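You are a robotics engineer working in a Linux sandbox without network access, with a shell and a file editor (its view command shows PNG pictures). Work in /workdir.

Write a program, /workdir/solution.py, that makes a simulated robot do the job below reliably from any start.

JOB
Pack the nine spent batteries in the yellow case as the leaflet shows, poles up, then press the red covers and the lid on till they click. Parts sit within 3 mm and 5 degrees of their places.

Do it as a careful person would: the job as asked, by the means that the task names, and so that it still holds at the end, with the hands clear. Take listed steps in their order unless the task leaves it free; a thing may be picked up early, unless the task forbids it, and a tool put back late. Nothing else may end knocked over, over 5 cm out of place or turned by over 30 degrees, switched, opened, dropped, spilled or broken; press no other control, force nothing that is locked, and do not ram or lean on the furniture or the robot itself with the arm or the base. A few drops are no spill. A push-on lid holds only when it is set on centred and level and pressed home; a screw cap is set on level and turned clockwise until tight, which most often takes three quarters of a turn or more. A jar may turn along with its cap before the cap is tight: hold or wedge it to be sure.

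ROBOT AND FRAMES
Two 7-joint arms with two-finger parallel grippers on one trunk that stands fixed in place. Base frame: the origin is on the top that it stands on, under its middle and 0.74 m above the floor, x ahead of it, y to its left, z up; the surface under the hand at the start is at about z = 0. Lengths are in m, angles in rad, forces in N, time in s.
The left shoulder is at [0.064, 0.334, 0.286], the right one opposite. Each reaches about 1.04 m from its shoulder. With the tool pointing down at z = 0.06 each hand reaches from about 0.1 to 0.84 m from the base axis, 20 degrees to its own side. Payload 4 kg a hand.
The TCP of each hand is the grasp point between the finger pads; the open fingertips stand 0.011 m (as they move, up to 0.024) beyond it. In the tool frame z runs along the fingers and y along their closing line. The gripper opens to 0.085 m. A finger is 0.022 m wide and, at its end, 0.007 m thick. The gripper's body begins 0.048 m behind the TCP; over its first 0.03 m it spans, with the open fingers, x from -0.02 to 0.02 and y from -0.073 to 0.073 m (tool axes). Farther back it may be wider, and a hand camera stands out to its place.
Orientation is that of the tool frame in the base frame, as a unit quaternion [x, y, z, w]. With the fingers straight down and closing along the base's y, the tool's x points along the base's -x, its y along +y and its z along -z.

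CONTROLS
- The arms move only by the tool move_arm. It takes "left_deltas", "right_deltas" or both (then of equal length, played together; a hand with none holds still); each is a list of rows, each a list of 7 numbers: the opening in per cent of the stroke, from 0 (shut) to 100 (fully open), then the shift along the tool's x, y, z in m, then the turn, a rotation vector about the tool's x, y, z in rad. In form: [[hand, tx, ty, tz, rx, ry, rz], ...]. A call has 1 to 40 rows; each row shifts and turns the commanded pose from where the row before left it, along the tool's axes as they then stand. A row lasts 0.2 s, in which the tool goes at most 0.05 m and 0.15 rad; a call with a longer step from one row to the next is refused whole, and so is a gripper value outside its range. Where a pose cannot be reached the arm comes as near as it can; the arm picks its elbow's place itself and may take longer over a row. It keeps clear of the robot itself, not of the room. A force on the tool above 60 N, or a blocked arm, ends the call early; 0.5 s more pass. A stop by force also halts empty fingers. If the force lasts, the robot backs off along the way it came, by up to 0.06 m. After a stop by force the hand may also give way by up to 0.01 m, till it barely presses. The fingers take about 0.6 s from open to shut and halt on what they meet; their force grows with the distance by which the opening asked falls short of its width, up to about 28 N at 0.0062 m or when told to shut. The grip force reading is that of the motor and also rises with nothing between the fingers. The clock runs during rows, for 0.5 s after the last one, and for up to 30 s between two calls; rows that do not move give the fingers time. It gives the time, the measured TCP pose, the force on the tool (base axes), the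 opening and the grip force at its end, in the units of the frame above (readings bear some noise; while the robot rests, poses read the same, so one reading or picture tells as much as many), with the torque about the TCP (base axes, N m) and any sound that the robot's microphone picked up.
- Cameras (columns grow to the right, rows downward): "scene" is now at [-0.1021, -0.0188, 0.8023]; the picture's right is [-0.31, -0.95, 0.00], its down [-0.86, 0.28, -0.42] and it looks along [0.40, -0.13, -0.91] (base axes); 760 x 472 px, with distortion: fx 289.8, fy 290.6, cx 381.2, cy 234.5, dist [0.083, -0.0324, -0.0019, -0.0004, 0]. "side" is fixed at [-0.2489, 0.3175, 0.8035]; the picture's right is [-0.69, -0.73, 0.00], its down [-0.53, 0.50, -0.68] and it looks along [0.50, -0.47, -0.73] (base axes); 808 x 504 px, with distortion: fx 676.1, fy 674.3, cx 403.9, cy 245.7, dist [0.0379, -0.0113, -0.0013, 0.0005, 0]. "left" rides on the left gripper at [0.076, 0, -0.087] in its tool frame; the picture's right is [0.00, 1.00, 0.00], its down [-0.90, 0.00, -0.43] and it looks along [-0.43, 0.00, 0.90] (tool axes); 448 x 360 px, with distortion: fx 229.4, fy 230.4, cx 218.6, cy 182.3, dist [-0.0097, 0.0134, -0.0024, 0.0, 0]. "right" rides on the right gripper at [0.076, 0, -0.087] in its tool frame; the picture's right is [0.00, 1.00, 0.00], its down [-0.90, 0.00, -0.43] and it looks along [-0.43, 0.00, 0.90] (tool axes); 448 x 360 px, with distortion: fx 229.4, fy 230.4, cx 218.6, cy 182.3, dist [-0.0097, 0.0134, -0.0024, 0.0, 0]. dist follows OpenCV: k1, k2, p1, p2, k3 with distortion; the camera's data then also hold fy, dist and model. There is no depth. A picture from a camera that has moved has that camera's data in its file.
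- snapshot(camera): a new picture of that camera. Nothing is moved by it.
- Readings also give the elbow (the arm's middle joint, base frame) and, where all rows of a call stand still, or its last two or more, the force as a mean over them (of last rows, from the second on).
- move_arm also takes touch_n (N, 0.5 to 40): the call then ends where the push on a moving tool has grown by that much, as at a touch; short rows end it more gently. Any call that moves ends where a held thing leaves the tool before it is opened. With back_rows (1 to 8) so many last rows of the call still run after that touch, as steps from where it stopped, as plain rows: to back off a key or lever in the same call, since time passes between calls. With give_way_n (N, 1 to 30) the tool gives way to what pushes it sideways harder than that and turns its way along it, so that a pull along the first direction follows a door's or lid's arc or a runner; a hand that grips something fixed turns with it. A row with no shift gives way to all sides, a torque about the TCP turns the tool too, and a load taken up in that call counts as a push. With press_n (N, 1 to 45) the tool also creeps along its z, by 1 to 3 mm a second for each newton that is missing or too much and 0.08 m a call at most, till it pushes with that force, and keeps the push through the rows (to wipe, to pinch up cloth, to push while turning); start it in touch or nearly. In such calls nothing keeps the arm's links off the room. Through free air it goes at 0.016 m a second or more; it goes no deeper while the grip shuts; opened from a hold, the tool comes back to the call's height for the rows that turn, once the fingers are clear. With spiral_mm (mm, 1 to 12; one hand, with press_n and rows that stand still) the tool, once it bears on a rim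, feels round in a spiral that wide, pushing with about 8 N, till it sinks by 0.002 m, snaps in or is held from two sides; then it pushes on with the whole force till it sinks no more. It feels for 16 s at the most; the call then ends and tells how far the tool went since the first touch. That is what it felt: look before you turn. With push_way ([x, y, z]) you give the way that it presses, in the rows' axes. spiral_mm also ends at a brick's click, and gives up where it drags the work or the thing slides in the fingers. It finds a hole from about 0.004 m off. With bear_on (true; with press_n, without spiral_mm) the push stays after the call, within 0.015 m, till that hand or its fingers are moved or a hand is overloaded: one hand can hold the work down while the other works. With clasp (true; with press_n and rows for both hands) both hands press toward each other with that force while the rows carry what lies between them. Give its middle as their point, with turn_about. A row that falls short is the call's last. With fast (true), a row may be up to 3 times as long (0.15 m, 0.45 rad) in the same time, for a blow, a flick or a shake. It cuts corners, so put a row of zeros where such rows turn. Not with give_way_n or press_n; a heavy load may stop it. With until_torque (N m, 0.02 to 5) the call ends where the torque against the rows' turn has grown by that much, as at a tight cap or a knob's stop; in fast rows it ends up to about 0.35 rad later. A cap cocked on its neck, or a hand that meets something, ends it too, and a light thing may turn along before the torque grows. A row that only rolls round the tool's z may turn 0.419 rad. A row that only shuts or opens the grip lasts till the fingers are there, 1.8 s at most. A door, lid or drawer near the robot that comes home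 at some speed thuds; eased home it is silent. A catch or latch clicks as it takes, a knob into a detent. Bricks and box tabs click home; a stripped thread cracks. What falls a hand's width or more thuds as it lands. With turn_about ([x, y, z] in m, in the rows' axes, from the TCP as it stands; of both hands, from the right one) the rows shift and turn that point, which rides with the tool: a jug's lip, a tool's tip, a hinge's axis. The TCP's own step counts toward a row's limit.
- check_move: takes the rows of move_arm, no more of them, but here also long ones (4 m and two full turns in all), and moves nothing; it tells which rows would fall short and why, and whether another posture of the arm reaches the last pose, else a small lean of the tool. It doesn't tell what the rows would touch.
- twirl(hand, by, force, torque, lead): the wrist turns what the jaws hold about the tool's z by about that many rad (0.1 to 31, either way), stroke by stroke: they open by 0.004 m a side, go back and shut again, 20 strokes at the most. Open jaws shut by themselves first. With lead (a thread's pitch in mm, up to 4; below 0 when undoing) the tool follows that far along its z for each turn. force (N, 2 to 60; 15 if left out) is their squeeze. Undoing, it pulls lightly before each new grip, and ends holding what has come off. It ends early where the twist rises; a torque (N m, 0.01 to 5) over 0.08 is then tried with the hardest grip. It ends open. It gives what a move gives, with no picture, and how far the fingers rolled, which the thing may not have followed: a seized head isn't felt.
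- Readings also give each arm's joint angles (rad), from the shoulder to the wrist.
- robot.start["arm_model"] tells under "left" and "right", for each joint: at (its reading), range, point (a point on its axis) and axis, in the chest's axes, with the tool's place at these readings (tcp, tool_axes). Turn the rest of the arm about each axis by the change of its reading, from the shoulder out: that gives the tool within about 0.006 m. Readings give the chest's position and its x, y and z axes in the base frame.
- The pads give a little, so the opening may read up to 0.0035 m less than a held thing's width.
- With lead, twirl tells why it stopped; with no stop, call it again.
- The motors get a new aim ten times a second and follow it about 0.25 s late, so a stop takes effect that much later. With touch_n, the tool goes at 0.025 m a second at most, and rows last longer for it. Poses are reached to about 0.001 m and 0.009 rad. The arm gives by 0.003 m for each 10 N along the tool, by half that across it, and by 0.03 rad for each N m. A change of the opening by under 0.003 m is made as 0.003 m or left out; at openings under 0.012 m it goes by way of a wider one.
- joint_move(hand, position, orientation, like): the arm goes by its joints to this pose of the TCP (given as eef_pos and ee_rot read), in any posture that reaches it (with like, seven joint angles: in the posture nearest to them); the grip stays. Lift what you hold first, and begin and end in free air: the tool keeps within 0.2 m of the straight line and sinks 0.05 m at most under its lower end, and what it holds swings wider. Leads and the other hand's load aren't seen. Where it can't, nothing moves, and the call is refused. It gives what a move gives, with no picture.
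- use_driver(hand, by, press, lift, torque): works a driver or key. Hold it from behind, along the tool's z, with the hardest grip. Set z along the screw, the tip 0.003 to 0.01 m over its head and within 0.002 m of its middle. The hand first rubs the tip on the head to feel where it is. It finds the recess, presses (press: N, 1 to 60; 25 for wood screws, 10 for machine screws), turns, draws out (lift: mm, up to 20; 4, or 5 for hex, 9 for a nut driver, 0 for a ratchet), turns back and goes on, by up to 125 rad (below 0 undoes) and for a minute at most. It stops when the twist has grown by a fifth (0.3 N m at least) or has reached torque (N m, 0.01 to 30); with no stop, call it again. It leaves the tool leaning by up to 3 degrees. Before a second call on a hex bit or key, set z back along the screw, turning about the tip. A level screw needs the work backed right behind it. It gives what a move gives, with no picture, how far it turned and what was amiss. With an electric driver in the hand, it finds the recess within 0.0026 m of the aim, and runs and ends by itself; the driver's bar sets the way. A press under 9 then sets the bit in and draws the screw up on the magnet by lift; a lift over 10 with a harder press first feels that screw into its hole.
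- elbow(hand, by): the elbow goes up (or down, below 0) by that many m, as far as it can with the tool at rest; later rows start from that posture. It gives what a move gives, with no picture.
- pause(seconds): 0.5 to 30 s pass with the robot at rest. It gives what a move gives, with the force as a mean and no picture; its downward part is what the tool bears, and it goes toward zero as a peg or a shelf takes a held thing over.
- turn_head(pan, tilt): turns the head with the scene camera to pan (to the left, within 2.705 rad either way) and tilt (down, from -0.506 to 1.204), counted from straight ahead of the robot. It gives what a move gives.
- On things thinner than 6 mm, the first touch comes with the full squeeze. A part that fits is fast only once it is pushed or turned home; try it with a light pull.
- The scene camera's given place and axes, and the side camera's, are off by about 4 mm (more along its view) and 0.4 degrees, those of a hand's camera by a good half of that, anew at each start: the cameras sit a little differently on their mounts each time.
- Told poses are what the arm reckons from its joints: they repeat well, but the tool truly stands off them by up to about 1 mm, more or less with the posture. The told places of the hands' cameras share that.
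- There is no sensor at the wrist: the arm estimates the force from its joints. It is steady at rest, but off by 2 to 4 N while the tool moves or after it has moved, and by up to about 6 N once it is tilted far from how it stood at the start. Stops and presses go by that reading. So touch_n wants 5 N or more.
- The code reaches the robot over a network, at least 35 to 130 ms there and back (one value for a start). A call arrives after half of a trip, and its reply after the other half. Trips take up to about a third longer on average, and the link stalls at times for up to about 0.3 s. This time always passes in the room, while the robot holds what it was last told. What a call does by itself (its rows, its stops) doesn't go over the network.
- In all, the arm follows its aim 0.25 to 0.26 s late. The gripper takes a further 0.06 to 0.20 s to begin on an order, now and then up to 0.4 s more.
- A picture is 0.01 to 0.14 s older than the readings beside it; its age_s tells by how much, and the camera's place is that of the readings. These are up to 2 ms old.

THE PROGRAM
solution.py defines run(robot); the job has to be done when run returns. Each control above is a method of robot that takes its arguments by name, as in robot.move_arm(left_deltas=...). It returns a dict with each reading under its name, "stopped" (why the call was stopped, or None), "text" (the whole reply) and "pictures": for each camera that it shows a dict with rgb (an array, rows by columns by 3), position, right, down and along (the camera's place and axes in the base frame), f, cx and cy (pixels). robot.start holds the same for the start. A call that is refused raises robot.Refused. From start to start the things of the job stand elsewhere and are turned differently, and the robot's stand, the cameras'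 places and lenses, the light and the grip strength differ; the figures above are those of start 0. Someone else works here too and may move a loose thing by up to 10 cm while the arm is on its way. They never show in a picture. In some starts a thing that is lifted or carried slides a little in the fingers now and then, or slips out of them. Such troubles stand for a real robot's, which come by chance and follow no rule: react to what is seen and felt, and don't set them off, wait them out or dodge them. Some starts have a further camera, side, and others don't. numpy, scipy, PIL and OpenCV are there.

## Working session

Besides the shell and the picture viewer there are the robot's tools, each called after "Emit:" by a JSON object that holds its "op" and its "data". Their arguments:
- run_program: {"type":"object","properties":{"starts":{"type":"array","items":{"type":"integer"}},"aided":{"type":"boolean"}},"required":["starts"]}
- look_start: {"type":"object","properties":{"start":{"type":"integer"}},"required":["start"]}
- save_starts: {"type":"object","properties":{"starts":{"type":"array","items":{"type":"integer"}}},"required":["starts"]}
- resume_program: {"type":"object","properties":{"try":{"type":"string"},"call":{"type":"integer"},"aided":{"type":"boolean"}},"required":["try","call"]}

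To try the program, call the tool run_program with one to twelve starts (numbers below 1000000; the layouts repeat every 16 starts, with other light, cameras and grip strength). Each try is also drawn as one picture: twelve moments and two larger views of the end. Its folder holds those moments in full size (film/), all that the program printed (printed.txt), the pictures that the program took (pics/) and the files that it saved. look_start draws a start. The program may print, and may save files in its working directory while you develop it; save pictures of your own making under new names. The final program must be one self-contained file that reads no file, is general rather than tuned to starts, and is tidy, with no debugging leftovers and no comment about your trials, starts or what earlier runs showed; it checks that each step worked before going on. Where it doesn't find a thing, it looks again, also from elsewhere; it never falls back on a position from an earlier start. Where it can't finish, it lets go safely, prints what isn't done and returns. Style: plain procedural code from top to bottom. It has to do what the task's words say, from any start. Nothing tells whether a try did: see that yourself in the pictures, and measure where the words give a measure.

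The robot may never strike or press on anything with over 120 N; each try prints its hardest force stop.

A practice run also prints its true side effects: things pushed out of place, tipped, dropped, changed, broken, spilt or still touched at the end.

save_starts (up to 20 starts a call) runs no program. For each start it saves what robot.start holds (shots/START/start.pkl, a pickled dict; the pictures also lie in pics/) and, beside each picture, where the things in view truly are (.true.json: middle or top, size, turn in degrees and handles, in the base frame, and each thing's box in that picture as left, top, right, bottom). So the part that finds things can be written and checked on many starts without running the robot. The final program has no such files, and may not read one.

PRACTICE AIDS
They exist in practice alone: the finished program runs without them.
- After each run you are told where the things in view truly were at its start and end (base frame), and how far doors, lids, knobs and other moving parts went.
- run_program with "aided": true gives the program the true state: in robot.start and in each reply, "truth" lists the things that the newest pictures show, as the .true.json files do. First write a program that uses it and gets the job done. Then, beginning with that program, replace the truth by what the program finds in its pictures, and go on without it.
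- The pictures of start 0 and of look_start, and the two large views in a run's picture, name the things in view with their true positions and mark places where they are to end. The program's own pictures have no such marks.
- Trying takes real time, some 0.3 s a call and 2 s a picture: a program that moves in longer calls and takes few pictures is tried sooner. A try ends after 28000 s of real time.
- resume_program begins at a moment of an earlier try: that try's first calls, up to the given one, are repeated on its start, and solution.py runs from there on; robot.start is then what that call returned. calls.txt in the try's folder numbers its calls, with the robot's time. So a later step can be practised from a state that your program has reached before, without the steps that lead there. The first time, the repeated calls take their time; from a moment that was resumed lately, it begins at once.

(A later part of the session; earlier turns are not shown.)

```bash
cd /workdir; ls; cat src/head.py src/kin.py
```

```text
__pycache__
ba.py
dv.py
lib.py
offl.py
ov.py
pics
runs
shots
solution.py
src
start0
tile.py
v
from itertools import product
from types import SimpleNamespace

import cv2
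import numpy as np
from scipy.sparse.csgraph import dijkstra
from scipy.spatial.transform import Rotation

HANDS = ('left', 'right')
STROKE = 0.085
SWIVELS = np.radians([0, -25, 25, -50, 50])
# Balls along an arm: between two joints, share of the way, the hinge they flank, how far off, radius.
ARM_BALLS = [(1, 3, 0.0, 1, 0.025, 0.052), (1, 3, 0.17, 1, 0.027, 0.047), (1, 3, 0.33, 1, 0.012, 0.048), (1, 3, 0.5, 1, 0, 0.05),
             (1, 3, 0.67, 3, 0.012, 0.048), (1, 3, 0.83, 3, 0.027, 0.047), (1, 3, 1.0, 3, 0.025, 0.052),
             (3, 5, 0.22, 3, 0.027, 0.044), (3, 5, 0.44, 3, 0.012, 0.04), (3, 5, 0.64, 3, 0, 0.04), (3, 5, 0.82, 5, 0.018, 0.038),
             (3, 5, 1.0, 5, 0.02, 0.04), (5, 6, 0.3, 5, 0.018, 0.038), (5, 6, 0.56, 5, 0, 0.04), (5, 6, 0.8, 5, 0, 0.04)]

# Half sizes of the parts along their own axes; z points to the poles.
HALF = {'large cell': np.array([0.0165, 0.0165, 0.0305]), 'medium cell': np.array([0.013, 0.013, 0.025]),
        'block': np.array([0.013, 0.0085, 0.024]), 'cover': np.array([0.0155, 0.011, 0.0065]),
        'lid': np.array([0.1205, 0.0605, 0.0425]), 'case': np.array([0.1205, 0.0605, 0.0165])}
CELLS = ('large cell', 'medium cell')
# The places in the case, along its own x and y.
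PLACES = {'large cell': [(-0.088, 0.027), (-0.041, 0.027), (0.006, 0.027)], 'medium cell': [(0.05, 0.027), (0.09, 0.027)],
          'block': [(x, -0.034) for x in (-0.084, -0.028, 0.028, 0.084)],
          'cover': [(x, -0.034) for x in (-0.084, -0.028, 0.028, 0.084)], 'lid': [(0.0, 0.0)]}
# Height of a part's underside when it is home, and when it first meets what it goes into.
SEAT = {'large cell': 0.008, 'medium cell': 0.008, 'block': 0.008, 'cover': 0.045, 'lid': 0.018}
MOUTH = {'large cell': 0.0323, 'medium cell': 0.0323, 'block': 0.0323, 'cover': 0.056, 'lid': 0.0323}
# How high above an upright part's underside the fingertips end.
TIP_HEIGHT = {'large cell': 0.031, 'medium cell': 0.029, 'block': 0.029, 'cover': 0.0025, 'lid': 0.068}
CARRY_HEIGHT = 0.095
S = SimpleNamespace()
HANDLE_WIDTH = 0.014
PICK_SPARE = {'large cell': 0.018, 'medium cell': 0.018, 'block': 0.016, 'cover': 0.014, 'lid': 0.02}
RELEASE_SPARE = 0.009
# ---------------------------------------------------------------- kinematics

def unit(vectors):
    return vectors / np.maximum(np.linalg.norm(vectors, axis=-1, keepdims=True), 1e-12)


def turn_z(angle):
    c, s = np.cos(angle), np.sin(angle)
    return np.array([[c, -s, 0.0], [s, c, 0.0], [0.0, 0.0, 1.0]])


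def turn_y(angle):
    c, s = np.cos(angle), np.sin(angle)
    return np.array([[c, 0.0, s], [0.0, 1.0, 0.0], [-s, 0.0, c]])


def tool_axes(yaw, lean=0.0):
    """Tool pointing down, its camera looking toward yaw; lean swings the fingertips that way."""
    return turn_z(yaw) @ turn_y(-lean) @ np.diag([-1.0, 1.0, -1.0])


def forward(hand, q):
    """Joint points, joint axes, TCP and tool axes for each row of joint angles."""
    model = S.arm[hand]
    q = np.atleast_2d(q)
    rot, shift = np.tile(np.eye(3), (len(q), 1, 1)), np.tile(S.chest, (len(q), 1))
    points, axes = [], []
    for i in range(7):
        point, axis = model['point'][i], model['axis'][i] / np.linalg.norm(model['axis'][i])
        points.append(rot @ point + shift)
        axes.append(rot @ axis)
        cross = np.cross(np.eye(3), axis)
        angle = (q[:, i] - model['at'][i])[:, None, None]
        rot = rot @ (np.eye(3) + np.sin(angle) * cross + (1 - np.cos(angle)) * (cross @ cross))
        shift = points[-1] - rot @ point
    return np.stack(points, 1), np.stack(axes, 1), rot @ model['tcp'] + shift, rot @ model['tool_axes'].T


def inverse(hand, q, place, axes, rounds=6):
    """Least-motion steps from each row of q to its tool pose. Gives the angles and which arrived."""
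    q = np.array(np.atleast_2d(q), float)
    for i in range(rounds + 1):
        points, joint_axes, tcp, tool = forward(hand, q)
        miss = np.hstack([place - tcp, Rotation.from_matrix(axes @ tool.transpose(0, 2, 1)).as_rotvec()])
        if i == rounds:
            return q, (np.abs(miss) * [1, 1, 1, 0.3, 0.3, 0.3]).max(1) < 0.0006
        jacobian = np.concatenate([np.cross(joint_axes, tcp[:, None] - points), joint_axes], 2)
        gram = jacobian.transpose(0, 2, 1) @ jacobian + 1e-5 * np.eye(6)
        step = (jacobian @ np.linalg.solve(gram, miss[..., None]))[..., 0]
        q += step / np.maximum(1.0, np.abs(step).max(1, keepdims=True) / 0.3)


def postures(hand, place, axes):
    """Joint angles with the elbow swung to several sides for each tool pose, and the pose each belongs to."""
    points, hinge, tcp, tool = (value[0] for value in forward(hand, np.zeros(7)))
    upper, fore = points[3, 2] - points[1, 2], points[5, 2] - points[3, 2]
    index = np.repeat(np.arange(len(place)), len(SWIVELS) * 4)
    swivel, flip_shoulder, flip_wrist = np.tile(np.array(list(product(SWIVELS, (1, -1), (1, -1)))), (len(place), 1)).T
    span = place[index] - axes[index, :, 2] * (tcp[2] - points[5, 2]) - [points[0, 0], points[0, 1], points[1, 2]]
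    length = np.linalg.norm(span, axis=1, keepdims=True)
    side = unit(np.cross(span, [0, 0, 1.0]))
    outward = np.cos(swivel)[:, None] * np.cross(side, span / length) + np.sin(swivel)[:, None] * side
    along = np.clip((length ** 2 + upper ** 2 - fore ** 2) / (2 * length), -upper, upper - 0.001)
    elbow = along * span / length + np.sqrt(upper ** 2 - along ** 2) * outward
    rot, q = np.tile(np.eye(3), (len(index), 1, 1)), np.zeros((len(index), 7))
    for i, aim, sign in ((0, elbow, flip_shoulder), (2, span - elbow, np.ones(len(index))), (4, axes[index, :, 2], flip_wrist)):
        aim = unit(np.einsum('nji,nj->ni', rot, aim))
        bends_to = sign[:, None] * np.cross(hinge[i + 1], [0, 0, 1.0])
        q[:, i] = np.arctan2(np.cross(bends_to, aim) @ hinge[i], (bends_to * aim).sum(1))
        q[:, i + 1] = sign * np.arccos(np.clip(aim[:, 2], -1, 1))
        for k in (i, i + 1):
            rot = rot @ Rotation.from_rotvec(q[:, k, None] * unit(hinge[k])).as_matrix()
    wanted = np.einsum('nji,nj->ni', rot, axes[index, :, 0])
    q[:, 6] = np.arctan2(np.cross(tool[:, 0], wanted) @ hinge[6], wanted @ tool[:, 0])
    keep = (np.abs(q[:, 2]) < 1.9) & (np.abs(q[:, 4]) < 1.9) & (length[:, 0] < upper + fore) & (limit_room(hand, q) > -0.1)
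    if not keep.any():
        return q[keep], index[keep]
    q, arrived = inverse(hand, q[keep], place[index[keep]], axes[index[keep]], 4)
    return q[arrived], index[keep][arrived]


def limit_room(hand, q):
    """How far each posture stays from the joints' ends and from the stretched arm."""
    low, high = S.arm[hand]['range'].T
    return np.minimum(np.minimum(q - low, high - q).min(1), q[:, 3] - 0.3)


# ---------------------------------------------------------------- the robot's shape

def tip_reach(opening):
    """How far the fingertips stand beyond the TCP."""
    return np.sqrt(0.0575 ** 2 - (opening / 2 - 0.0057) ** 2) - 0.0333


def hand_balls(opening):
    """Rows of x, y, z, radius in the tool frame that fill the gripper and its camera."""
    half, tip = opening / 2, tip_reach(opening)
    knuckle = np.array([0.0552 + 0.081 * opening, -0.0635 - 0.28 * opening])
    elbow = np.array([half + 0.0255, tip - 0.051])
    balls = [(0, 0, -0.115, 0.04), (0, 0, -0.145, 0.04), (0.082, 0, -0.1, 0.021), (0.05, 0, -0.125, 0.015),
             (-0.046, 0, -0.1, 0.017), (-0.046, 0, -0.125, 0.017)]
    for side in (-1, 1):
        balls += [(x, side * (half + 0.004), tip - z, 0.0045) for x in (-0.0075, 0.0075) for z in (0.004, 0.014, 0.026)]
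        balls += [(0, side * (half + 0.008), tip - 0.04, 0.0135), (0, side * (half + 0.004) * 0.7, -0.05, 0.019),
                  (0, side * 0.012, -0.085, 0.032), (0.058, side * 0.024, -0.165, 0.023)]
        balls += [(0, side * y, z, 0.013) for y, z in np.linspace(elbow - [0.004, 0], knuckle - [0.002, 0], 4)]
    return np.array(balls)


def robot_balls(hand, q, carried):
    """Centres (rows of q, balls, 3) and radii of the moving arm, then of the balls carried on the tool."""
    points, axes, tcp, tool = forward(hand, q)
    centres, radii = [], []
    for first, last, share, hinge, spread, radius in ARM_BALLS:
        middle = points[:, first] + share * (points[:, last] - points[:, first])
        for side in (-spread, spread) if spread else (0.0,):
            centres.append(middle + side * axes[:, hinge])
            radii.append(radius)
    on_tool = tcp[:, None] + carried[:, :3] @ tool.transpose(0, 2, 1)
    return np.concatenate([np.stack(centres, 1), on_tool], 1), np.r_[radii, carried[:, 3]]


def prism(centre, half, radius=0.0, axes=np.eye(3)):
    """A box of these half sizes, widened by radius along its own x and y."""
    return np.r_[centre, half, radius, np.ravel(axes)]


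def gaps(points, solid):
    """Distance from each point to a prism; below zero inside it."""
    local = np.abs((points - solid[:3]) @ solid[7:].reshape(3, 3)) - solid[3:6]
    x, y, z = local[..., 0], local[..., 1], local[..., 2]
    flat = np.hypot(np.maximum(x, 0), np.maximum(y, 0)) + np.minimum(np.maximum(x, y), 0) - solid[6]
    return np.hypot(np.maximum(flat, 0), np.maximum(z, 0)) + np.minimum(np.maximum(flat, z), 0)


def trunk_solids():
    """The arms' bases and the head's post."""
    solids = [prism([0, 0, 0.05], [0, 0, 0.05], 0.05), prism([-0.02, 0, 0.11], [0.085, 0.022, 0.013], 0.008),
              prism([-0.058, 0, 0.46], [0, 0, 0.35], 0.02, turn_y(-0.155)), prism([-0.11, 0, 0.8], [0, 0, 0.05], 0.08)]
    for hand in HANDS:
        foot = S.arm[hand]['point'][0] + S.chest
        solids.append(prism([foot[0] - 0.005, foot[1], 0.13], [0.005, 0, 0.13], 0.047))
    return solids


def arm_solids(hand):
    """Three cylinders round an arm as it stands."""
    points, _, tcp, _ = forward(hand, joints(hand))
    solids = []
    for start, end, radius in ((points[0, 1], points[0, 3], 0.075), (points[0, 3], points[0, 5], 0.065), (points[0, 5], tcp[0], 0.1)):
        z = unit(end - start)
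        x = unit(np.cross(z, [0.6, 0.8, 0.01]))
        half = np.linalg.norm(end - start) / 2 + 0.045
        solids.append(prism((start + end) / 2, [0, 0, half], radius, np.stack([x, np.cross(z, x), z], 1)))
    return solids


def widened(solid, margin):
    return solid + np.r_[0, 0, 0, 0, 0, margin, margin, np.zeros(9)]


def ball_slack(centres, radii, solids):
    """For each set of balls, the least gap to any solid, counted up to 5 cm."""
    least = np.full(len(centres), 0.05)
    low, high = centres.min(0) - radii[:, None], centres.max(0) + radii[:, None]
    middle, extent = (low + high) / 2, np.linalg.norm(high - low, axis=1) / 2
    for solid in solids:
        near = gaps(middle, solid) < extent + 0.05
        if near.any():
            least = np.minimum(least, (gaps(centres[:, near], solid) - radii[near]).min(1))
    return least


def tool_slack(place, axes, carried, solids):
    """The least gap between the balls on the tool and the solids, for each tool pose."""
    return ball_slack(place[:, None] + carried[:, :3] @ axes.transpose(0, 2, 1), carried[:, 3], solids)


def arm_slack(hand, q, carried, solids):
    """The least gap between an arm and the solids or the robot itself, for each posture."""
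    q = np.atleast_2d(q)
    centres, radii = robot_balls(hand, q, carried)
    own = [widened(solid, 0.008) for solid in trunk_solids()] + [widened(solid, 0.02) for solid in arm_solids(other(hand))]
    least = np.minimum(ball_slack(centres, radii, solids), ball_slack(centres[:, 6:], radii[6:], own))
    on_tool = slice(len(radii) - len(carried), None)
    to_shoulder = np.linalg.norm(centres[:, on_tool, None] - centres[:, None, :7], axis=3) - radii[on_tool, None] - radii[:7]
    return np.minimum(least, to_shoulder.min((1, 2)) - 0.008)
```

```bash
cd /workdir; cat src/plan.py; cat offl.py
```

```text
# ---------------------------------------------------------------- the things on the table

def make_thing(kind, place, axes):
    return SimpleNamespace(kind=kind, place=np.array(place, float), axes=np.array(axes, float), home=None)


def half_height(kind, axes):
    """Half of a part's extent from the table up."""
    if kind in CELLS:
        return abs(axes[2, 2]) * HALF[kind][2] + np.hypot(*axes[2, :2]) * HALF[kind][0]
    return np.abs(axes[2]) @ HALF[kind]


def is_upright(thing):
    return thing.axes[2, 2] > 0.97


def solids_of(thing):
    half = HALF[thing.kind]
    if thing.kind in CELLS:
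        return [prism(thing.place, [0, 0, half[2]], half[0], thing.axes)]
    if thing.kind == 'lid':
        return [prism(thing.place - 0.01 * thing.axes[:, 2], half - [0, 0, 0.01], 0, thing.axes),
                prism(thing.place + 0.0325 * thing.axes[:, 2], [0.035, 0.008, 0.01], 0, thing.axes)]
    return [prism(thing.place, half, 0, thing.axes)]


def obstacles(skip=()):
    """All that a hand must keep clear of, with a margin, but for the things in skip."""
    solids = [prism([0, 0, -0.5], [3, 3, 0.5])] + [widened(solid, 0.008) for solid in S.room]
    for thing in S.things:
        if not any(thing is skipped for skipped in skip):
            solids += [widened(solid, 0.002 if thing is S.case or thing.home is not None else 0.003) for solid in solids_of(thing)]
    return solids


def part_balls(kind):
    """Rows of x, y, z, radius in a part's frame that outline it."""
    half = HALF[kind]
    if kind in CELLS:
        return np.array([(0, 0, z * (half[2] - half[0]), half[0]) for z in (-1, 0, 1)]
                        + [(x * half[0] * 0.53, y * half[0] * 0.53, z * (half[2] - 0.004), 0.004) for x, y, z in product((-1, 1), repeat=3)])
    if kind == 'lid':
        return np.array([(x * 0.1105, y * 0.0505, z, 0.01) for x in np.linspace(-1, 1, 9) for y in (-1, 0, 1) for z in (-0.0325, 0.0125)])
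    return np.array([(*(np.array(corner) * (half - 0.004)), 0.004) for corner in product((-1, 1), (-1, 1), (-1, 0, 1))])


# ---------------------------------------------------------------- grasps

def in_case(kind, slot):
    """Where the middle of a part is when it is home."""
    x, y = PLACES[kind][slot]
    return (S.case.place + S.case.axes @ [x, y, 0]) * [1, 1, 0] + [0, 0, SEAT[kind] + HALF[kind][2]]


def grasps(thing, leans):
    """Ways to take a part as it lies: the tool's place and axes in the part's frame, and the part's width."""
    kind, found = thing.kind, []
    top = thing.place[2] + half_height(kind, thing.axes)
    bottom = 2 * thing.place[2] - top
    lowest = bottom + (TIP_HEIGHT[kind] if is_upright(thing) else max(0.0025, top - bottom - 0.02))
    if kind in CELLS:
        lying = abs(thing.axes[2, 2]) < 0.7
        across = unit(np.cross([0, 0, 1.0], thing.axes[:, 2]))
        lines = [(sign * across, 2 * HALF[kind][0]) for sign in (-1, 1)] if lying else [
            (turn_z(angle)[:, 1], 2 * HALF[kind][0]) for angle in np.radians(np.arange(0, 360, 15))]
        lowest = bottom + 0.0025 if lying else lowest
    elif kind == 'lid':
        lines = [(sign * thing.axes[:, 1], HANDLE_WIDTH) for sign in (-1, 1)]
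    else:
        lines = [(sign * thing.axes[:, i], 2 * HALF[kind][i]) for i in range(3) for sign in (-1, 1) if abs(thing.axes[2, i]) < 0.25]
    pad = np.array([(x, 0, -z) for x in np.linspace(-0.011, 0.011, 12) for z in np.linspace(0, 0.036, 19)])
    for (line, width), lean in product(lines, leans):
        axes = tool_axes(np.arctan2(-line[0], line[1]), lean)
        points = (pad + [0, 0, tip_reach(width)]) @ axes.T
        rise = lowest - points[:, 2].min()
        patch = points[points[:, 2] + rise < top].mean(0)
        place = np.r_[thing.place[:2] - patch[:2], rise]
        found.append(SimpleNamespace(place=thing.axes.T @ (place - thing.place), axes=thing.axes.T @ axes, width=width))
    return found


def load_balls(kind, grasp):
    """The balls of a hand that holds a part."""
    balls = part_balls(kind)
    balls[:, :3] = (balls[:, :3] - grasp.place) @ grasp.axes
    return np.vstack([hand_balls(grasp.width), balls])


def stations(hand, thing, ways, poses, upward, solids, spare):
    """Clear postures for each way of holding a part at each of its poses, with the way in from above, cheapest first.

    upward tells whether the hand leaves straight up or back along its own z; spare is the added opening.
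    """
    found = []
    for width in {way.width for way in ways}:
        pairs = [(i, pose) for i, way in enumerate(ways) if way.width == width for pose in poses(way)]
        if not pairs:
            continue
        place = np.array([pose[0] + pose[1] @ ways[i].place for i, pose in pairs])
        axes = np.array([pose[1] @ ways[i].axes for i, pose in pairs])
        rise = np.array([max(0.03, CARRY_HEIGHT - pose[0][2] + half_height(thing.kind, pose[1])) for _, pose in pairs])
        out = rise[:, None] * (np.array([0, 0, 1.0]) if upward else axes[:, :, 2] / np.minimum(axes[:, 2:, 2], -0.6))
        balls = hand_balls(width + spare)
        fits = np.flatnonzero((axes[:, 2, 2] < -0.6) & (tool_slack(place, axes, balls, solids + trunk_solids()) > 0))
        if not len(fits):
            continue
        q, index = postures(hand, place[fits], axes[fits])
        index, room, limits = fits[index], np.full(len(q), 0.05), np.full(len(q), 1.0)
        for share in (0, 0.33, 0.67, 1):
            if not len(q):
                break
            q, arrived = inverse(hand, q, place[index] + share * out[index], axes[index], 3 if share else 0)
            limits = np.minimum(limits, limit_room(hand, q))
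            room = np.minimum(room, arm_slack(hand, q, balls, solids[1:]) - (0.003 if share == 1 else 0))
            good = arrived & (room > 0) & (limits > 0.04)
            q, index, room, limits = q[good], index[good], room[good], limits[good]
        for posture, k, gap, limit in zip(q, index, room, limits):
            lean = np.arccos(-axes[k, 2, 2].clip(-1, 1))
            cost = (3 * lean + 150 * max(0, 0.012 - gap) + 4 * max(0, 0.25 - limit) + 2 * max(0, 0.9 - posture[3])
                    + 0.6 * abs(np.sin(posture[2]) * np.sin(posture[1])) + 3 * max(0, 0.35 - abs(posture[5])))
            found.append(SimpleNamespace(way=pairs[k][0], pose=pairs[k][1], place=place[k], axes=axes[k], out=out[k], q=posture, cost=cost))
    return sorted(found, key=lambda station: station.cost)


def leaves_clear(thing, way, station, solids):
    """Whether the part in the hand stays clear of the rest on the straight way out."""
    shares = np.linspace(0.15, 1, 6)[:, None]
    balls = load_balls(thing.kind, way)[len(hand_balls(0)):]
    return tool_slack(station.place + shares * station.out, np.tile(station.axes, (6, 1, 1)), balls, solids[1:] + trunk_solids()).min() > -0.003


def home_poses(kind, slot):
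    """For a way of holding a part, the turns in which it may sit in its place."""
    def poses(way):
        if kind not in CELLS:
            return [(in_case(kind, slot), S.case.axes @ turn_z(angle)) for angle in (0, np.pi)]
        spin = np.arctan2(way.axes[1, 1], way.axes[0, 1])
        return [(in_case(kind, slot), S.case.axes @ turn_z(angle - spin)) for angle in np.radians([0, 60, 90, 120, 180, 240, 270, 300])]
    return poses


def plan_transfers(thing, poses, lean_sets, into_case):
    """Plans to take a part and set it down at one of its poses, best first: hand, grasp, where taken, where set."""
    solids = obstacles([thing])
    plans = []
    for leans in lean_sets:
        ways = grasps(thing, np.radians(leans))
        for hand in HANDS:
            takes = stations(hand, thing, ways, lambda way: [(thing.place, thing.axes)], False, solids, PICK_SPARE[thing.kind])
            clear = {way: leaves_clear(thing, ways[way], take, solids) for way, take in {take.way: take for take in takes}.items()}
            usable = [way for way in clear if clear[way]]
            sets = stations(hand, thing, [ways[way] for way in usable], poses, into_case, solids, RELEASE_SPARE) if usable else []
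            for k, way in enumerate(usable):
                for take, put in product([t for t in takes if t.way == way][:3], [s for s in sets if s.way == k][:8]):
                    cost = (take.cost + put.cost + 0.2 * np.abs(take.q - put.q).max() + 0.1 * np.abs(take.q - joints(hand)).max()
                            + (0.5 if hand != S.working else 0))
                    plans.append(SimpleNamespace(hand=hand, way=ways[way], take=take, put=put, cost=cost))
        if plans and min(plan.cost for plan in plans) < 2.5:
            break
    return sorted(plans, key=lambda plan: plan.cost)


# ---------------------------------------------------------------- paths

def leg_is_clear(hand, start, end, carried, solids):
    """Whether the straight way in the joints is clear; the margin fades in from what both ends have."""
    shares = np.linspace(0, 1, int(np.abs(end - start).max() / 0.03) + 3)
    room = arm_slack(hand, start + shares[:, None] * (end - start), carried, solids)
    steps = np.arange(len(shares))
    wanted = np.minimum(0.008, np.minimum(room[0] + 0.001 * steps, room[-1] + 0.001 * steps[::-1]) - 0.002)
    return (room >= wanted).all()


def find_path(hand, start, goal, carried, solids, attempt=0):
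    """Postures from start to goal with clear straight legs between them, or None."""
    if attempt == 0 and leg_is_clear(hand, start, goal, carried, solids):
        return [start, goal]
    rng = np.random.default_rng(attempt)
    count = 240
    shares = np.clip(rng.uniform(-0.2, 1.2, (count, 1)), 0, 1)
    vias = start + shares * (goal - start)
    _, _, tcp, tool = forward(hand, vias)
    reach = rng.uniform(0.1, 1, (count, 1)) ** 2
    vias, _ = inverse(hand, vias + reach * rng.normal(0, 0.3, (count, 7)),
                      tcp + reach * (rng.normal(0, 0.08, (count, 3)) + [0, 0, 0.2]), tool, 5)
    vias = vias[(limit_room(hand, vias) > 0.05) & (arm_slack(hand, vias, carried, solids) > 0.012)]
    nodes = np.vstack([start, goal, vias])
    lengths = np.linalg.norm((nodes[:, None] - nodes) * [1, 1.5, 1, 1.5, 0.5, 1, 0.3], axis=2) + 0.25
    lengths[0, 1] = lengths[1, 0] = 0
    verified = set()
    for _ in range(250):
        distance, before = dijkstra(lengths, indices=1, return_predecessors=True)
        if not np.isfinite(distance[0]):
            return None
        route = [0]
        while route[-1] != 1:
            route.append(before[route[-1]])
        for a, b in zip(route, route[1:]):
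            if (a, b) not in verified and not leg_is_clear(hand, nodes[a], nodes[b], carried, solids):
                lengths[a, b] = lengths[b, a] = 0
                break
            verified.add((a, b))
        else:
            return list(nodes[route])
    return None


def short_legs(hand, start, end):
    """The ends of legs short enough for the tool to stay near the straight line."""
    tcp = forward(hand, np.linspace(start, end, 13))[2]
    stray = np.linalg.norm(tcp - np.linspace(tcp[0], tcp[-1], 13), axis=1).max()
    if stray < 0.13 and tcp[:, 2].min() > min(tcp[0, 2], tcp[-1, 2]) - 0.03:
        return [end]
    return short_legs(hand, start, (start + end) / 2) + short_legs(hand, (start + end) / 2, end)
import json,pickle,time,sys
for f in ('head','kin','plan'): exec(open(f'/workdir/src/{f}.py').read())
np.set_printoptions(precision=3,suppress=True,linewidth=200)
def other(h): return 'left' if h=='right' else 'right'
def joints(h): return S.q[h]
NAMES={'large round battery':'large cell','medium round battery':'medium cell','block battery':'block','pole cover':'cover','battery case lid':'lid','battery case':'case'}
def truth(s):
    seen={}
    for c in ['scene','side','left','right']:
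        for t in json.load(open(f'/workdir/shots/{s}/pics/000_{c}.true.json'))['things']: seen[(t['name'],tuple(t['centre']))]=t
    return list(seen.values())
def leaflet(x,y):
    return prism(np.array([x,y,0.133])+turn_y(-0.94)@[0,0,-0.1],[0.164,0.21,0.1],0,turn_y(-0.94))
def setup(s,T,st):
    S.arm={h:{k:np.array(v,float) for k,v in m.items()} for h,m in st['arm_model'].items()};S.chest=np.array(st['chest position'])
    S.things=[make_thing(NAMES[t['name']],t['centre'],turn_z(np.radians(t['yaw']))) for t in T if t['name'] in NAMES]
    S.case=[t for t in S.things if t.kind=='case'][0]
    L=[t['centre'] for t in T if 'leaflet' in t['name']] or [{1:[.627,-.455],12:[.577,-.285]}[s]]
    x,y=L[0][:2]
    S.room=[prism([0,y-0.367-1,1],[3,1,2]),prism([x+0.14+1,0,1],[1,3,2]),leaflet(x,y),leaflet(x+.01,y+0.52),prism([1.13,y+0.45+1,0],[1,1,0.25])]
    S.working='left'
def park_q(h): return np.array([0,-0.15,0,1.1,0,1.5,0.])
if __name__=='__main__':
  for s in map(int,sys.argv[1:]):
    st=pickle.load(open(f'shots/{s}/start.pkl','rb')); setup(s,truth(s),st)
    S.q={h:park_q(h) for h in HANDS}; P=dict(S.q); out=[];t0=time.time()
    for kind in PLACES:
        for slot,th in enumerate([t for t in S.things if t.kind==kind]):
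            t=time.time()
            pl=plan_transfers(th,home_poses(kind,slot),[[0],[-12,12],[-24,24,-36,36]],True)
            if pl:
                p=pl[0]; path=find_path(p.hand,p.take.q,p.put.q,load_balls(kind,p.way),obstacles([th])); S.working=p.hand
                path0=find_path(p.hand,P[p.hand],p.take.q,hand_balls(p.way.width+.018),obstacles())
                out.append(f"{kind[:3]}:{p.hand[0]}{np.degrees(np.arccos(-p.take.axes[2,2])):.0f}/{p.cost:.1f}/{len(path0) if path0 else 'X'}{len(path) if path else 'X'}")
            else: out.append(f'{kind[:3]}:NONE{th.place[:2]}')
            th.place=in_case(kind,slot);th.axes=S.case.axes;th.home=slot
    print(s,' '.join(out),round(time.time()-t0))
```

```bash
cd /workdir; cat lib.py dv.py tile.py; cat ba.py | head -120
```

```text
import numpy as np, time, os, pickle
from scipy.spatial.transform import Rotation as Rot
np.set_printoptions(precision=4,suppress=True,linewidth=200)
DOWN = np.array([[-1.,0,0],[0,1,0],[0,0,-1]])
def rows_to(p0,R0,p1,R1,g,step=0.04,turn=0.13):
    rv=Rot.from_matrix(R0.T@R1).as_rotvec()
    n=max(1,int(np.ceil(max(np.linalg.norm(p1-p0)/step,np.linalg.norm(rv)/turn))))
    rows=[];R=R0
    for i in range(n):
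        rows.append([g]+list(map(float,R.T@((p1-p0)/n)))+list(map(float,rv/n)))
        R=R@Rot.from_rotvec(rv/n).as_matrix()
    return rows
def ori(yaw=0,tilt=0,roll=0):
    return Rot.from_euler('z',yaw,degrees=True).as_matrix()@Rot.from_euler('y',-tilt,degrees=True).as_matrix()@Rot.from_euler('x',roll,degrees=True).as_matrix()@DOWN
class B:
    def __init__(s,robot,verbose=True):
        s.r=robot;s.st=robot.start;s.g={'left':100,'right':100};s.log=[];s.v=verbose;s.pics=[];s.cmd={h:s.pose(h) for h in('left','right')}
    def pose(s,h): return np.array(s.st[h+'_eef_pos']),Rot.from_quat(s.st[h+'_ee_rot']).as_matrix()
    def take(s,h,st,tag=''):
        s.st=st; s.log.append((h,tag,{k:v for k,v in st.items() if k not in('pictures',)}))
        if st['stopped']: s.cmd[h]=s.pose(h)
        p,R=s.pose(h); err=np.round(1000*np.r_[p-s.cmd[h][0],Rot.from_matrix(R@s.cmd[h][1].T).as_rotvec()],1)
        if abs(err).max()>15 or abs(err[:3]).max()>4: print('SHORT',err); s.cmd[h]=s.pose(h)
        extra={k:v for k,v in st.items() if not k.startswith(('left','right','chest','head','stopped')) and k not in('text','pictures','truth','time_s','stopped')}
        if s.v: print(st['time_s'],h[0],tag,'err',err,'F',st[h+'_force'],'w',st[h+'_width'],st[h+'_gripper_force'],('STOP '+st['stopped'][8:60]+str(st[h+'_eef_pos']) if st['stopped'] else ''),extra or '', st[h+'_joint angles'] if s.v>1 else '')
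    def go(s,h,p,R=None,g=None,step=0.04,hold=0,**k):
        p0,R0=s.cmd[h]
        if g is not None: s.g[h]=g
        if R is None: R=R0
        rows=rows_to(p0,R0,np.array(p,float),R,s.g[h],step)+[[s.g[h],0,0,0,0,0,0]]*hold
        s.cmd[h]=(np.array(p,float),R)
        s.take(h,s.r.move_arm(**{h+'_deltas':rows},**k),str(np.round(p,4)))
    def rel(s,h,rows,**k):
        s.take(h,s.r.move_arm(**{h+'_deltas':[[s.g[h]]+list(map(float,r)) for r in rows]},**k),'rel')
    def grip(s,h,g,n=1):
        s.g[h]=g; s.take(h,s.r.move_arm(**{h+'_deltas':[[g,0,0,0,0,0,0]]*n}),'grip')
    def jm(s,h,p,R,like=None):
        s.cmd[h]=(np.array(p,float),R)
        k={} if like is None else {'like':list(map(float,like))}
        try: s.take(h,s.r.joint_move(hand=h,position=list(map(float,p)),orientation=list(map(float,Rot.from_matrix(R).as_quat())),**k),'jm')
        except s.r.Refused as e: print('refused',e)
    def snap(s,c):
        r=s.r.snapshot(camera=c); s.pics.append((c,r['pictures'][c],{k:v for k,v in s.st.items() if k not in('pictures','text')},r.get('truth'))); return r
    def save(s): pickle.dump((s.log,s.pics,{k:v for k,v in s.r.start.items() if k!='pictures'}),open('log.pkl','wb'))
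def fk(m,q):
    R=np.eye(3);t=np.zeros(3);P=[];A=[]
    for i in range(7):
        a=np.array(m['axis'][i]);p=np.array(m['point'][i])
        P.append(R@p+t);A.append(R@a)
        Ri=Rot.from_rotvec(a/np.linalg.norm(a)*(q[i]-m['at'][i])).as_matrix()
        t=t+R@(p-Ri@p);R=R@Ri
    c=np.array([0,0,0.2858])
    return np.array(P)+c,np.array(A),R@np.array(m['tcp'])+t+c,R@np.array(m['tool_axes']).T
def jac(m,q):
    P,A,p,R=fk(m,q)
    return np.vstack([np.cross(A,p-P).T,A.T]),p,R
def ik(m,q,p1,R1,n=60):
    q=np.array(q,float)
    for i in range(n):
        J,p,R=jac(m,q)
        e=np.r_[p1-p,Rot.from_matrix(R1@R.T).as_rotvec()]
        s=min(1,0.02/max(np.linalg.norm(e[:3]),1e-9),0.05/max(np.linalg.norm(e[3:]),1e-9))
        q+=np.linalg.pinv(J)@e*s
    return q
import json,cv2,numpy as np
def load(path):
    p=json.load(open(path+'.json'))
    p={k:(np.array(v,float) if isinstance(v,list) else v) for k,v in p.items()}
    p['rgb']=cv2.imread(path+'.png')[:,:,::-1].copy()
    return p
def proj(p,X):
    d=np.asarray(X,float)-p['position']
    z=d@p['along'];x=d@p['right']/z;y=d@p['down']/z
    k1,k2,p1,p2,k3=p['dist'];r=x*x+y*y;g=1+r*(k1+r*(k2+r*k3))
    return np.stack([p['f']*(x*g+2*p1*x*y+p2*(r+2*x*x))+p['cx'],p['fy']*(y*g+p1*(r+2*y*y)+2*p2*x*y)+p['cy']],-1)
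def back(p,uv,z):
    K=np.array([[p['f'],0,p['cx']],[0,p['fy'],p['cy']],[0,0,1]])
    n=cv2.undistortPoints(np.array(uv,float).reshape(-1,1,2),K,p['dist']).reshape(-1,2)
    r=n[:,:1]*p['right']+n[:,1:]*p['down']+p['along']
    return p['position']+r*((z-p['position'][2])/r[:,2:])
def ortho(p,c,yaw,z,hx,hy,res):
    u=np.arange(-hx,hx,res);v=np.arange(hy,-hy,-res)
    U,V=np.meshgrid(u,v);cs,sn=np.cos(yaw),np.sin(yaw)
    X=np.stack([c[0]+cs*U-sn*V,c[1]+sn*U+cs*V,np.full(U.shape,z)],-1)
    m=proj(p,X).astype(np.float32)
    return cv2.remap(p['rgb'],m[...,0],m[...,1],cv2.INTER_CUBIC)
import sys,cv2,numpy as np
out,cols,sc=sys.argv[1],int(sys.argv[2]),float(sys.argv[3])
ims=[cv2.imread(f) for f in sys.argv[4:]]
h=max(i.shape[0] for i in ims);w=max(i.shape[1] for i in ims)
T=[]
for f,i in zip(sys.argv[4:],ims):
    t=np.zeros((h,w,3),np.uint8);t[:i.shape[0],:i.shape[1]]=i
    t=cv2.resize(t,None,fx=sc,fy=sc,interpolation=cv2.INTER_CUBIC if sc>1 else cv2.INTER_AREA)
    cv2.putText(t,f.split('/')[-1][:-4],(3,14),0,0.5,(0,255,255),1);T.append(t)
while len(T)%cols:T.append(np.zeros_like(T[0]))
cv2.imwrite(out,np.vstack([np.hstack(T[i:i+cols]) for i in range(0,len(T),cols)]))
import pickle,sys
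from dv import *
from scipy.spatial.transform import Rotation as Rot
from scipy.optimize import least_squares
from scipy.ndimage import map_coordinates
np.set_printoptions(precision=2,suppress=True,linewidth=200)
log,pics,st=pickle.load(open(sys.argv[1],'rb'))
V=[p for c,p,s,t in pics if c=='left'][:17]
def corr(p,c):
    R=np.stack([p['right'],p['down'],p['along']],1);u,_,vt=np.linalg.svd(R);R=u@vt
    q=dict(p);q['position']=p['position']+R@c[:3]*1e-3
    R=R@Rot.from_rotvec(c[3:]*1e-3).as_matrix();q['right'],q['down'],q['along']=R.T;return q
# params mm: x,y,yaw(mrad), a,b, znear,zfar, zp, 5 round x, yr, rD, rC, 4 rect x, yb, ha,hb
names='x y yaw a b znear zfar zp r0 r1 r2 r3 r4 yr rD rC b0 b1 b2 b3 yb ha hb'.split()
g=np.array([234,-97,-1501,111,52,33,33,33,-86,-40,5,49,88,27,17.5,14,-82.5,-27.5,27.5,82.5,-33,13.8,9.3])
def model(g,cam):
    P=[];N=[];K=[]
    c,s=np.cos(g[2]/1e3),np.sin(g[2]/1e3);R=np.array([[c,-s,0],[s,c,0],[0,0,1]]);o=np.array([g[0],g[1],0])
    def rect(cx,cy,a,b,z,k,n,m):
        for sx in(-1,1):
            for t in np.linspace(-.8,.8,m):P.append([cx+sx*a,cy+t*b,z]);N.append([sx,0,0]);K.append(k)
            for t in np.linspace(-.9 if k==0 else -.7,.9 if k==0 else .7,n):P.append([cx+t*a,cy+sx*b,z]);N.append([0,sx,0]);K.append(k)
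    rect(0,0,g[3],g[4],g[5],0,60,30)
    for i in range(5):
        r=g[14] if i<3 else g[15]
        for t in np.arange(32)*np.pi/16:P.append([g[8+i]+r*np.cos(t),g[13]+r*np.sin(t),g[7]]);N.append([np.cos(t),np.sin(t),0]);K.append(1)
    for i in range(4):rect(g[16+i],g[20],g[21],g[22],g[7],2,8,6)
    P=(np.array(P)@R.T+o)/1e3;N=np.array(N)@R.T;K=np.array(K)
    d=cam['position']-P;f=(d*N).sum(1)/np.linalg.norm(d,axis=1)
    P[(K==0)&(f<0),2]=g[6]/1e3
    return P,N,K,f
def measure(p,P,N,K,f,rng):
    im=p['rgb'].astype(np.float32);Y=(im[...,0]+im[...,1])/2-im[...,2];L=im.mean(2)
    uv=proj(p,P);t=proj(p,P+np.cross(N,[0,0,1])*1e-4)-uv;t/=np.linalg.norm(t,axis=1)[:,None]
    n=np.stack([t[:,1],-t[:,0]],1);n*=np.sign(((proj(p,P+N*1e-4)-uv)*n).sum(1))[:,None]
    s=np.arange(-rng,rng+.01,.25);S=uv[:,None]+s[None,:,None]*n[:,None]
    pr=np.where((K==0)[:,None],sum(map_coordinates(Y,[S[...,1]+k*t[:,1:],S[...,0]+k*t[:,:1]],order=1) for k in(-1,0,1)),sum(map_coordinates(L,[S[...,1]+k*t[:,1:],S[...,0]+k*t[:,:1]],order=1) for k in(-1,0,1)))/3
    from scipy.ndimage import gaussian_filter1d
    gr=gaussian_filter1d(pr,2.0,axis=1,order=1)*4
    i=gr[:,1:-1].argmax(1)+1;a,b,c=[gr[np.arange(len(i)),i+k] for k in(-1,0,1)]
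    off=s[i]+.25*np.clip(.5*(a-c)/(a-2*b+c-1e-9),-1,1)
    ok=(b>np.where(K==0,15,7))&(uv>6).all(1)&(uv<[442,300]).all(1)&((K==0)|(f>0.1))&(abs(off)<rng-.5)&((uv[:,1]<212)|(abs(uv[:,0]-215)<70))&((P-p['position'])@p['along']>.03)
    return uv+off[:,None]*n,n,ok
c=np.zeros(6);j=np.zeros((len(V),6))
for it,rng in enumerate((8,5,3,2.5,2.5)):
    M=[]
    for p,jj in zip(V,j):
        q=corr(p,c+jj);P,N,K,f=model(g,q);M.append(measure(q,P,N,K,f,rng))
    free=np.arange(len(g)) if it>0 else np.arange(3)
    def res(x):
        gg=g.copy();gg[free]=x[:len(free)];cc=x[len(free):len(free)+6];J=x[len(free)+6:].reshape(-1,6) if it>2 else j
        r=[]
        for p,jj,(m,n,ok) in zip(V,J,M):
            q=corr(p,cc+jj);r.append((((proj(q,model(gg,q)[0])-m)*n).sum(1))[ok]/.2)
        return np.concatenate(r+[cc/[2,2,2,4,4,4],(J/[.1,.1,.1,.3,.3,.3]).ravel()])
    x0=np.r_[g[free],c,j.ravel() if it>2 else []]
    if it==4: break
    sol=least_squares(res,x0,loss='soft_l1',max_nfev=6 if it<3 else 3)
    g[free]=sol.x[:len(free)];c=sol.x[len(free):len(free)+6]
    if it>2:j=sol.x[len(free)+6:].reshape(-1,6)
    print(it,np.median(abs(sol.fun))*.2,c,dict(zip(names,np.round(g,2).tolist())))
print(j)
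```

View /workdir/start0/pics/000_side.png

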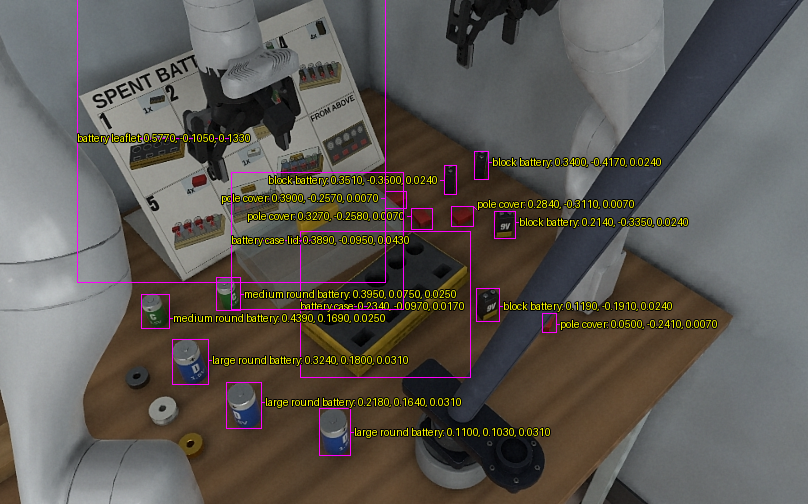

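```bash
cd /workdir; python3 tile.py v/a.png 3 0.8 shots/{0,2,3,4,10,12}/pics/000_scene.png; cat shots/0/pics/000_scene.true.json | head -60; ls runs runs/003_start0/pics
```

```text
{"time_s": 0.0, "things": [{"name": "battery case", "centre": [0.234, -0.097, 0.017], "size": [0.241, 0.121, 0.033], "yaw": -86.0, "tilt": 0, "foot_top_z": [0.0, 0.033], "box": [325, 209, 416, 275]}, {"name": "large round battery", "centre": [0.11, 0.103, 0.031], "size": [0.033, 0.033, 0.061], "yaw": -165.0, "tilt": 0, "foot_top_z": [0.0, 0.061], "box": [302, 291, 320, 309]}, {"name": "large round battery", "centre": [0.218, 0.164, 0.031], "size": [0.033, 0.033, 0.061], "yaw": -66.0, "tilt": 0, "foot_top_z": [0.0, 0.061], "box": [271, 260, 290, 278]}, {"name": "large round battery", "centre": [0.324, 0.18, 0.031], "size": [0.033, 0.033, 0.061], "yaw": -179.0, "tilt": 0, "foot_top_z": [0.0, 0.061], "box": [259, 228, 278, 247]}, {"name": "medium round battery", "centre": [0.395, 0.075, 0.025], "size": [0.026, 0.026, 0.05], "yaw": -170.0, "tilt": 0, "foot_top_z": [0.0, 0.05], "box": [294, 200, 307, 216]}, {"name": "medium round battery", "centre": [0.439, 0.169, 0.025], "size": [0.026, 0.026, 0.05], "yaw": 140.0, "tilt": 0, "foot_top_z": [0.0, 0.05], "box": [259, 197, 274, 212]}, {"name": "block battery", "centre": [0.119, -0.191, 0.024], "size": [0.026, 0.017, 0.048], "yaw": -102.0, "tilt": 0, "foot_top_z": [0.0, 0.048], "box": [408, 259, 420, 271]}, {"name": "block battery", "centre": [0.34, -0.417, 0.024], "size": [0.026, 0.017, 0.048], "yaw": 126.0, "tilt": 0, "foot_top_z": [0.0, 0.048], "box": [450, 173, 460, 189]}, {"name": "block battery", "centre": [0.214, -0.335, 0.024], "size": [0.026, 0.017, 0.048], "yaw": -127.0, "tilt": 0, "foot_top_z": [0.0, 0.048], "box": [442, 215, 454, 229]},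 {"name": "block battery", "centre": [0.351, -0.35, 0.024], "size": [0.026, 0.017, 0.048], "yaw": 132.0, "tilt": 0, "foot_top_z": [0.0, 0.048], "box": [430, 176, 441, 192]}, {"name": "pole cover", "centre": [0.39, -0.257, 0.007], "size": [0.031, 0.022, 0.013], "yaw": 70.0, "tilt": 0, "foot_top_z": [0.0, 0.013], "box": [398, 181, 408, 189]}, {"name": "pole cover", "centre": [0.05, -0.241, 0.007], "size": [0.031, 0.022, 0.013], "yaw": 112.0, "tilt": 0, "foot_top_z": [0.0, 0.013], "box": [433, 277, 446, 291]}, {"name": "pole cover", "centre": [0.327, -0.258, 0.007], "size": [0.031, 0.022, 0.013], "yaw": -14.0, "tilt": 0, "foot_top_z": [0.0, 0.013], "box": [406, 195, 414, 206]}, {"name": "pole cover", "centre": [0.284, -0.311, 0.007], "size": [0.031, 0.022, 0.013], "yaw": 80.0, "tilt": 0, "foot_top_z": [0.0, 0.013], "box": [425, 203, 437, 212]}, {"name": "battery case lid", "centre": [0.389, -0.095, 0.043], "size": [0.241, 0.121, 0.085], "yaw": -94.0, "tilt": 0, "foot_top_z": [0.0, 0.085], "box": [311, 165, 397, 222]}, {"name": "battery leaflet", "centre": [0.577, -0.105, 0.133], "size": [0.42, 0.193, 0.265], "yaw": -90.0, "tilt": 0, "foot_top_z": [0.0, 0.265], "box": [244, 56, 411, 192]}]}runs:
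002_start0
003_start0
004_start1
005_start0
006_start0
007_start0
008_start1

runs/003_start0/pics:
000_left.json
000_left.png
000_right.json
000_right.png
000_scene.json
000_scene.png
000_side.json
000_side.png
003_left.json
003_left.png
005_left.json
005_left.png
008_left.json
008_left.png
011_left.json
011_left.png
013_left.json
013_left.png
017_left.json
017_left.png
019_left.json
019_left.png
023_left.json
023_left.png
025_left.json
025_left.png
029_left.json
029_left.png
031_left.json
031_left.png
033_left.json
033_left.png
036_left.json
036_left.png
038_left.json
038_left.png
040_left.json
040_left.png
044_right.json
044_right.png
046_right.json
046_right.png
048_right.json
048_right.png
051_right.json
051_right.png
052_side.json
052_side.png
053_scene.json
053_scene.png
```

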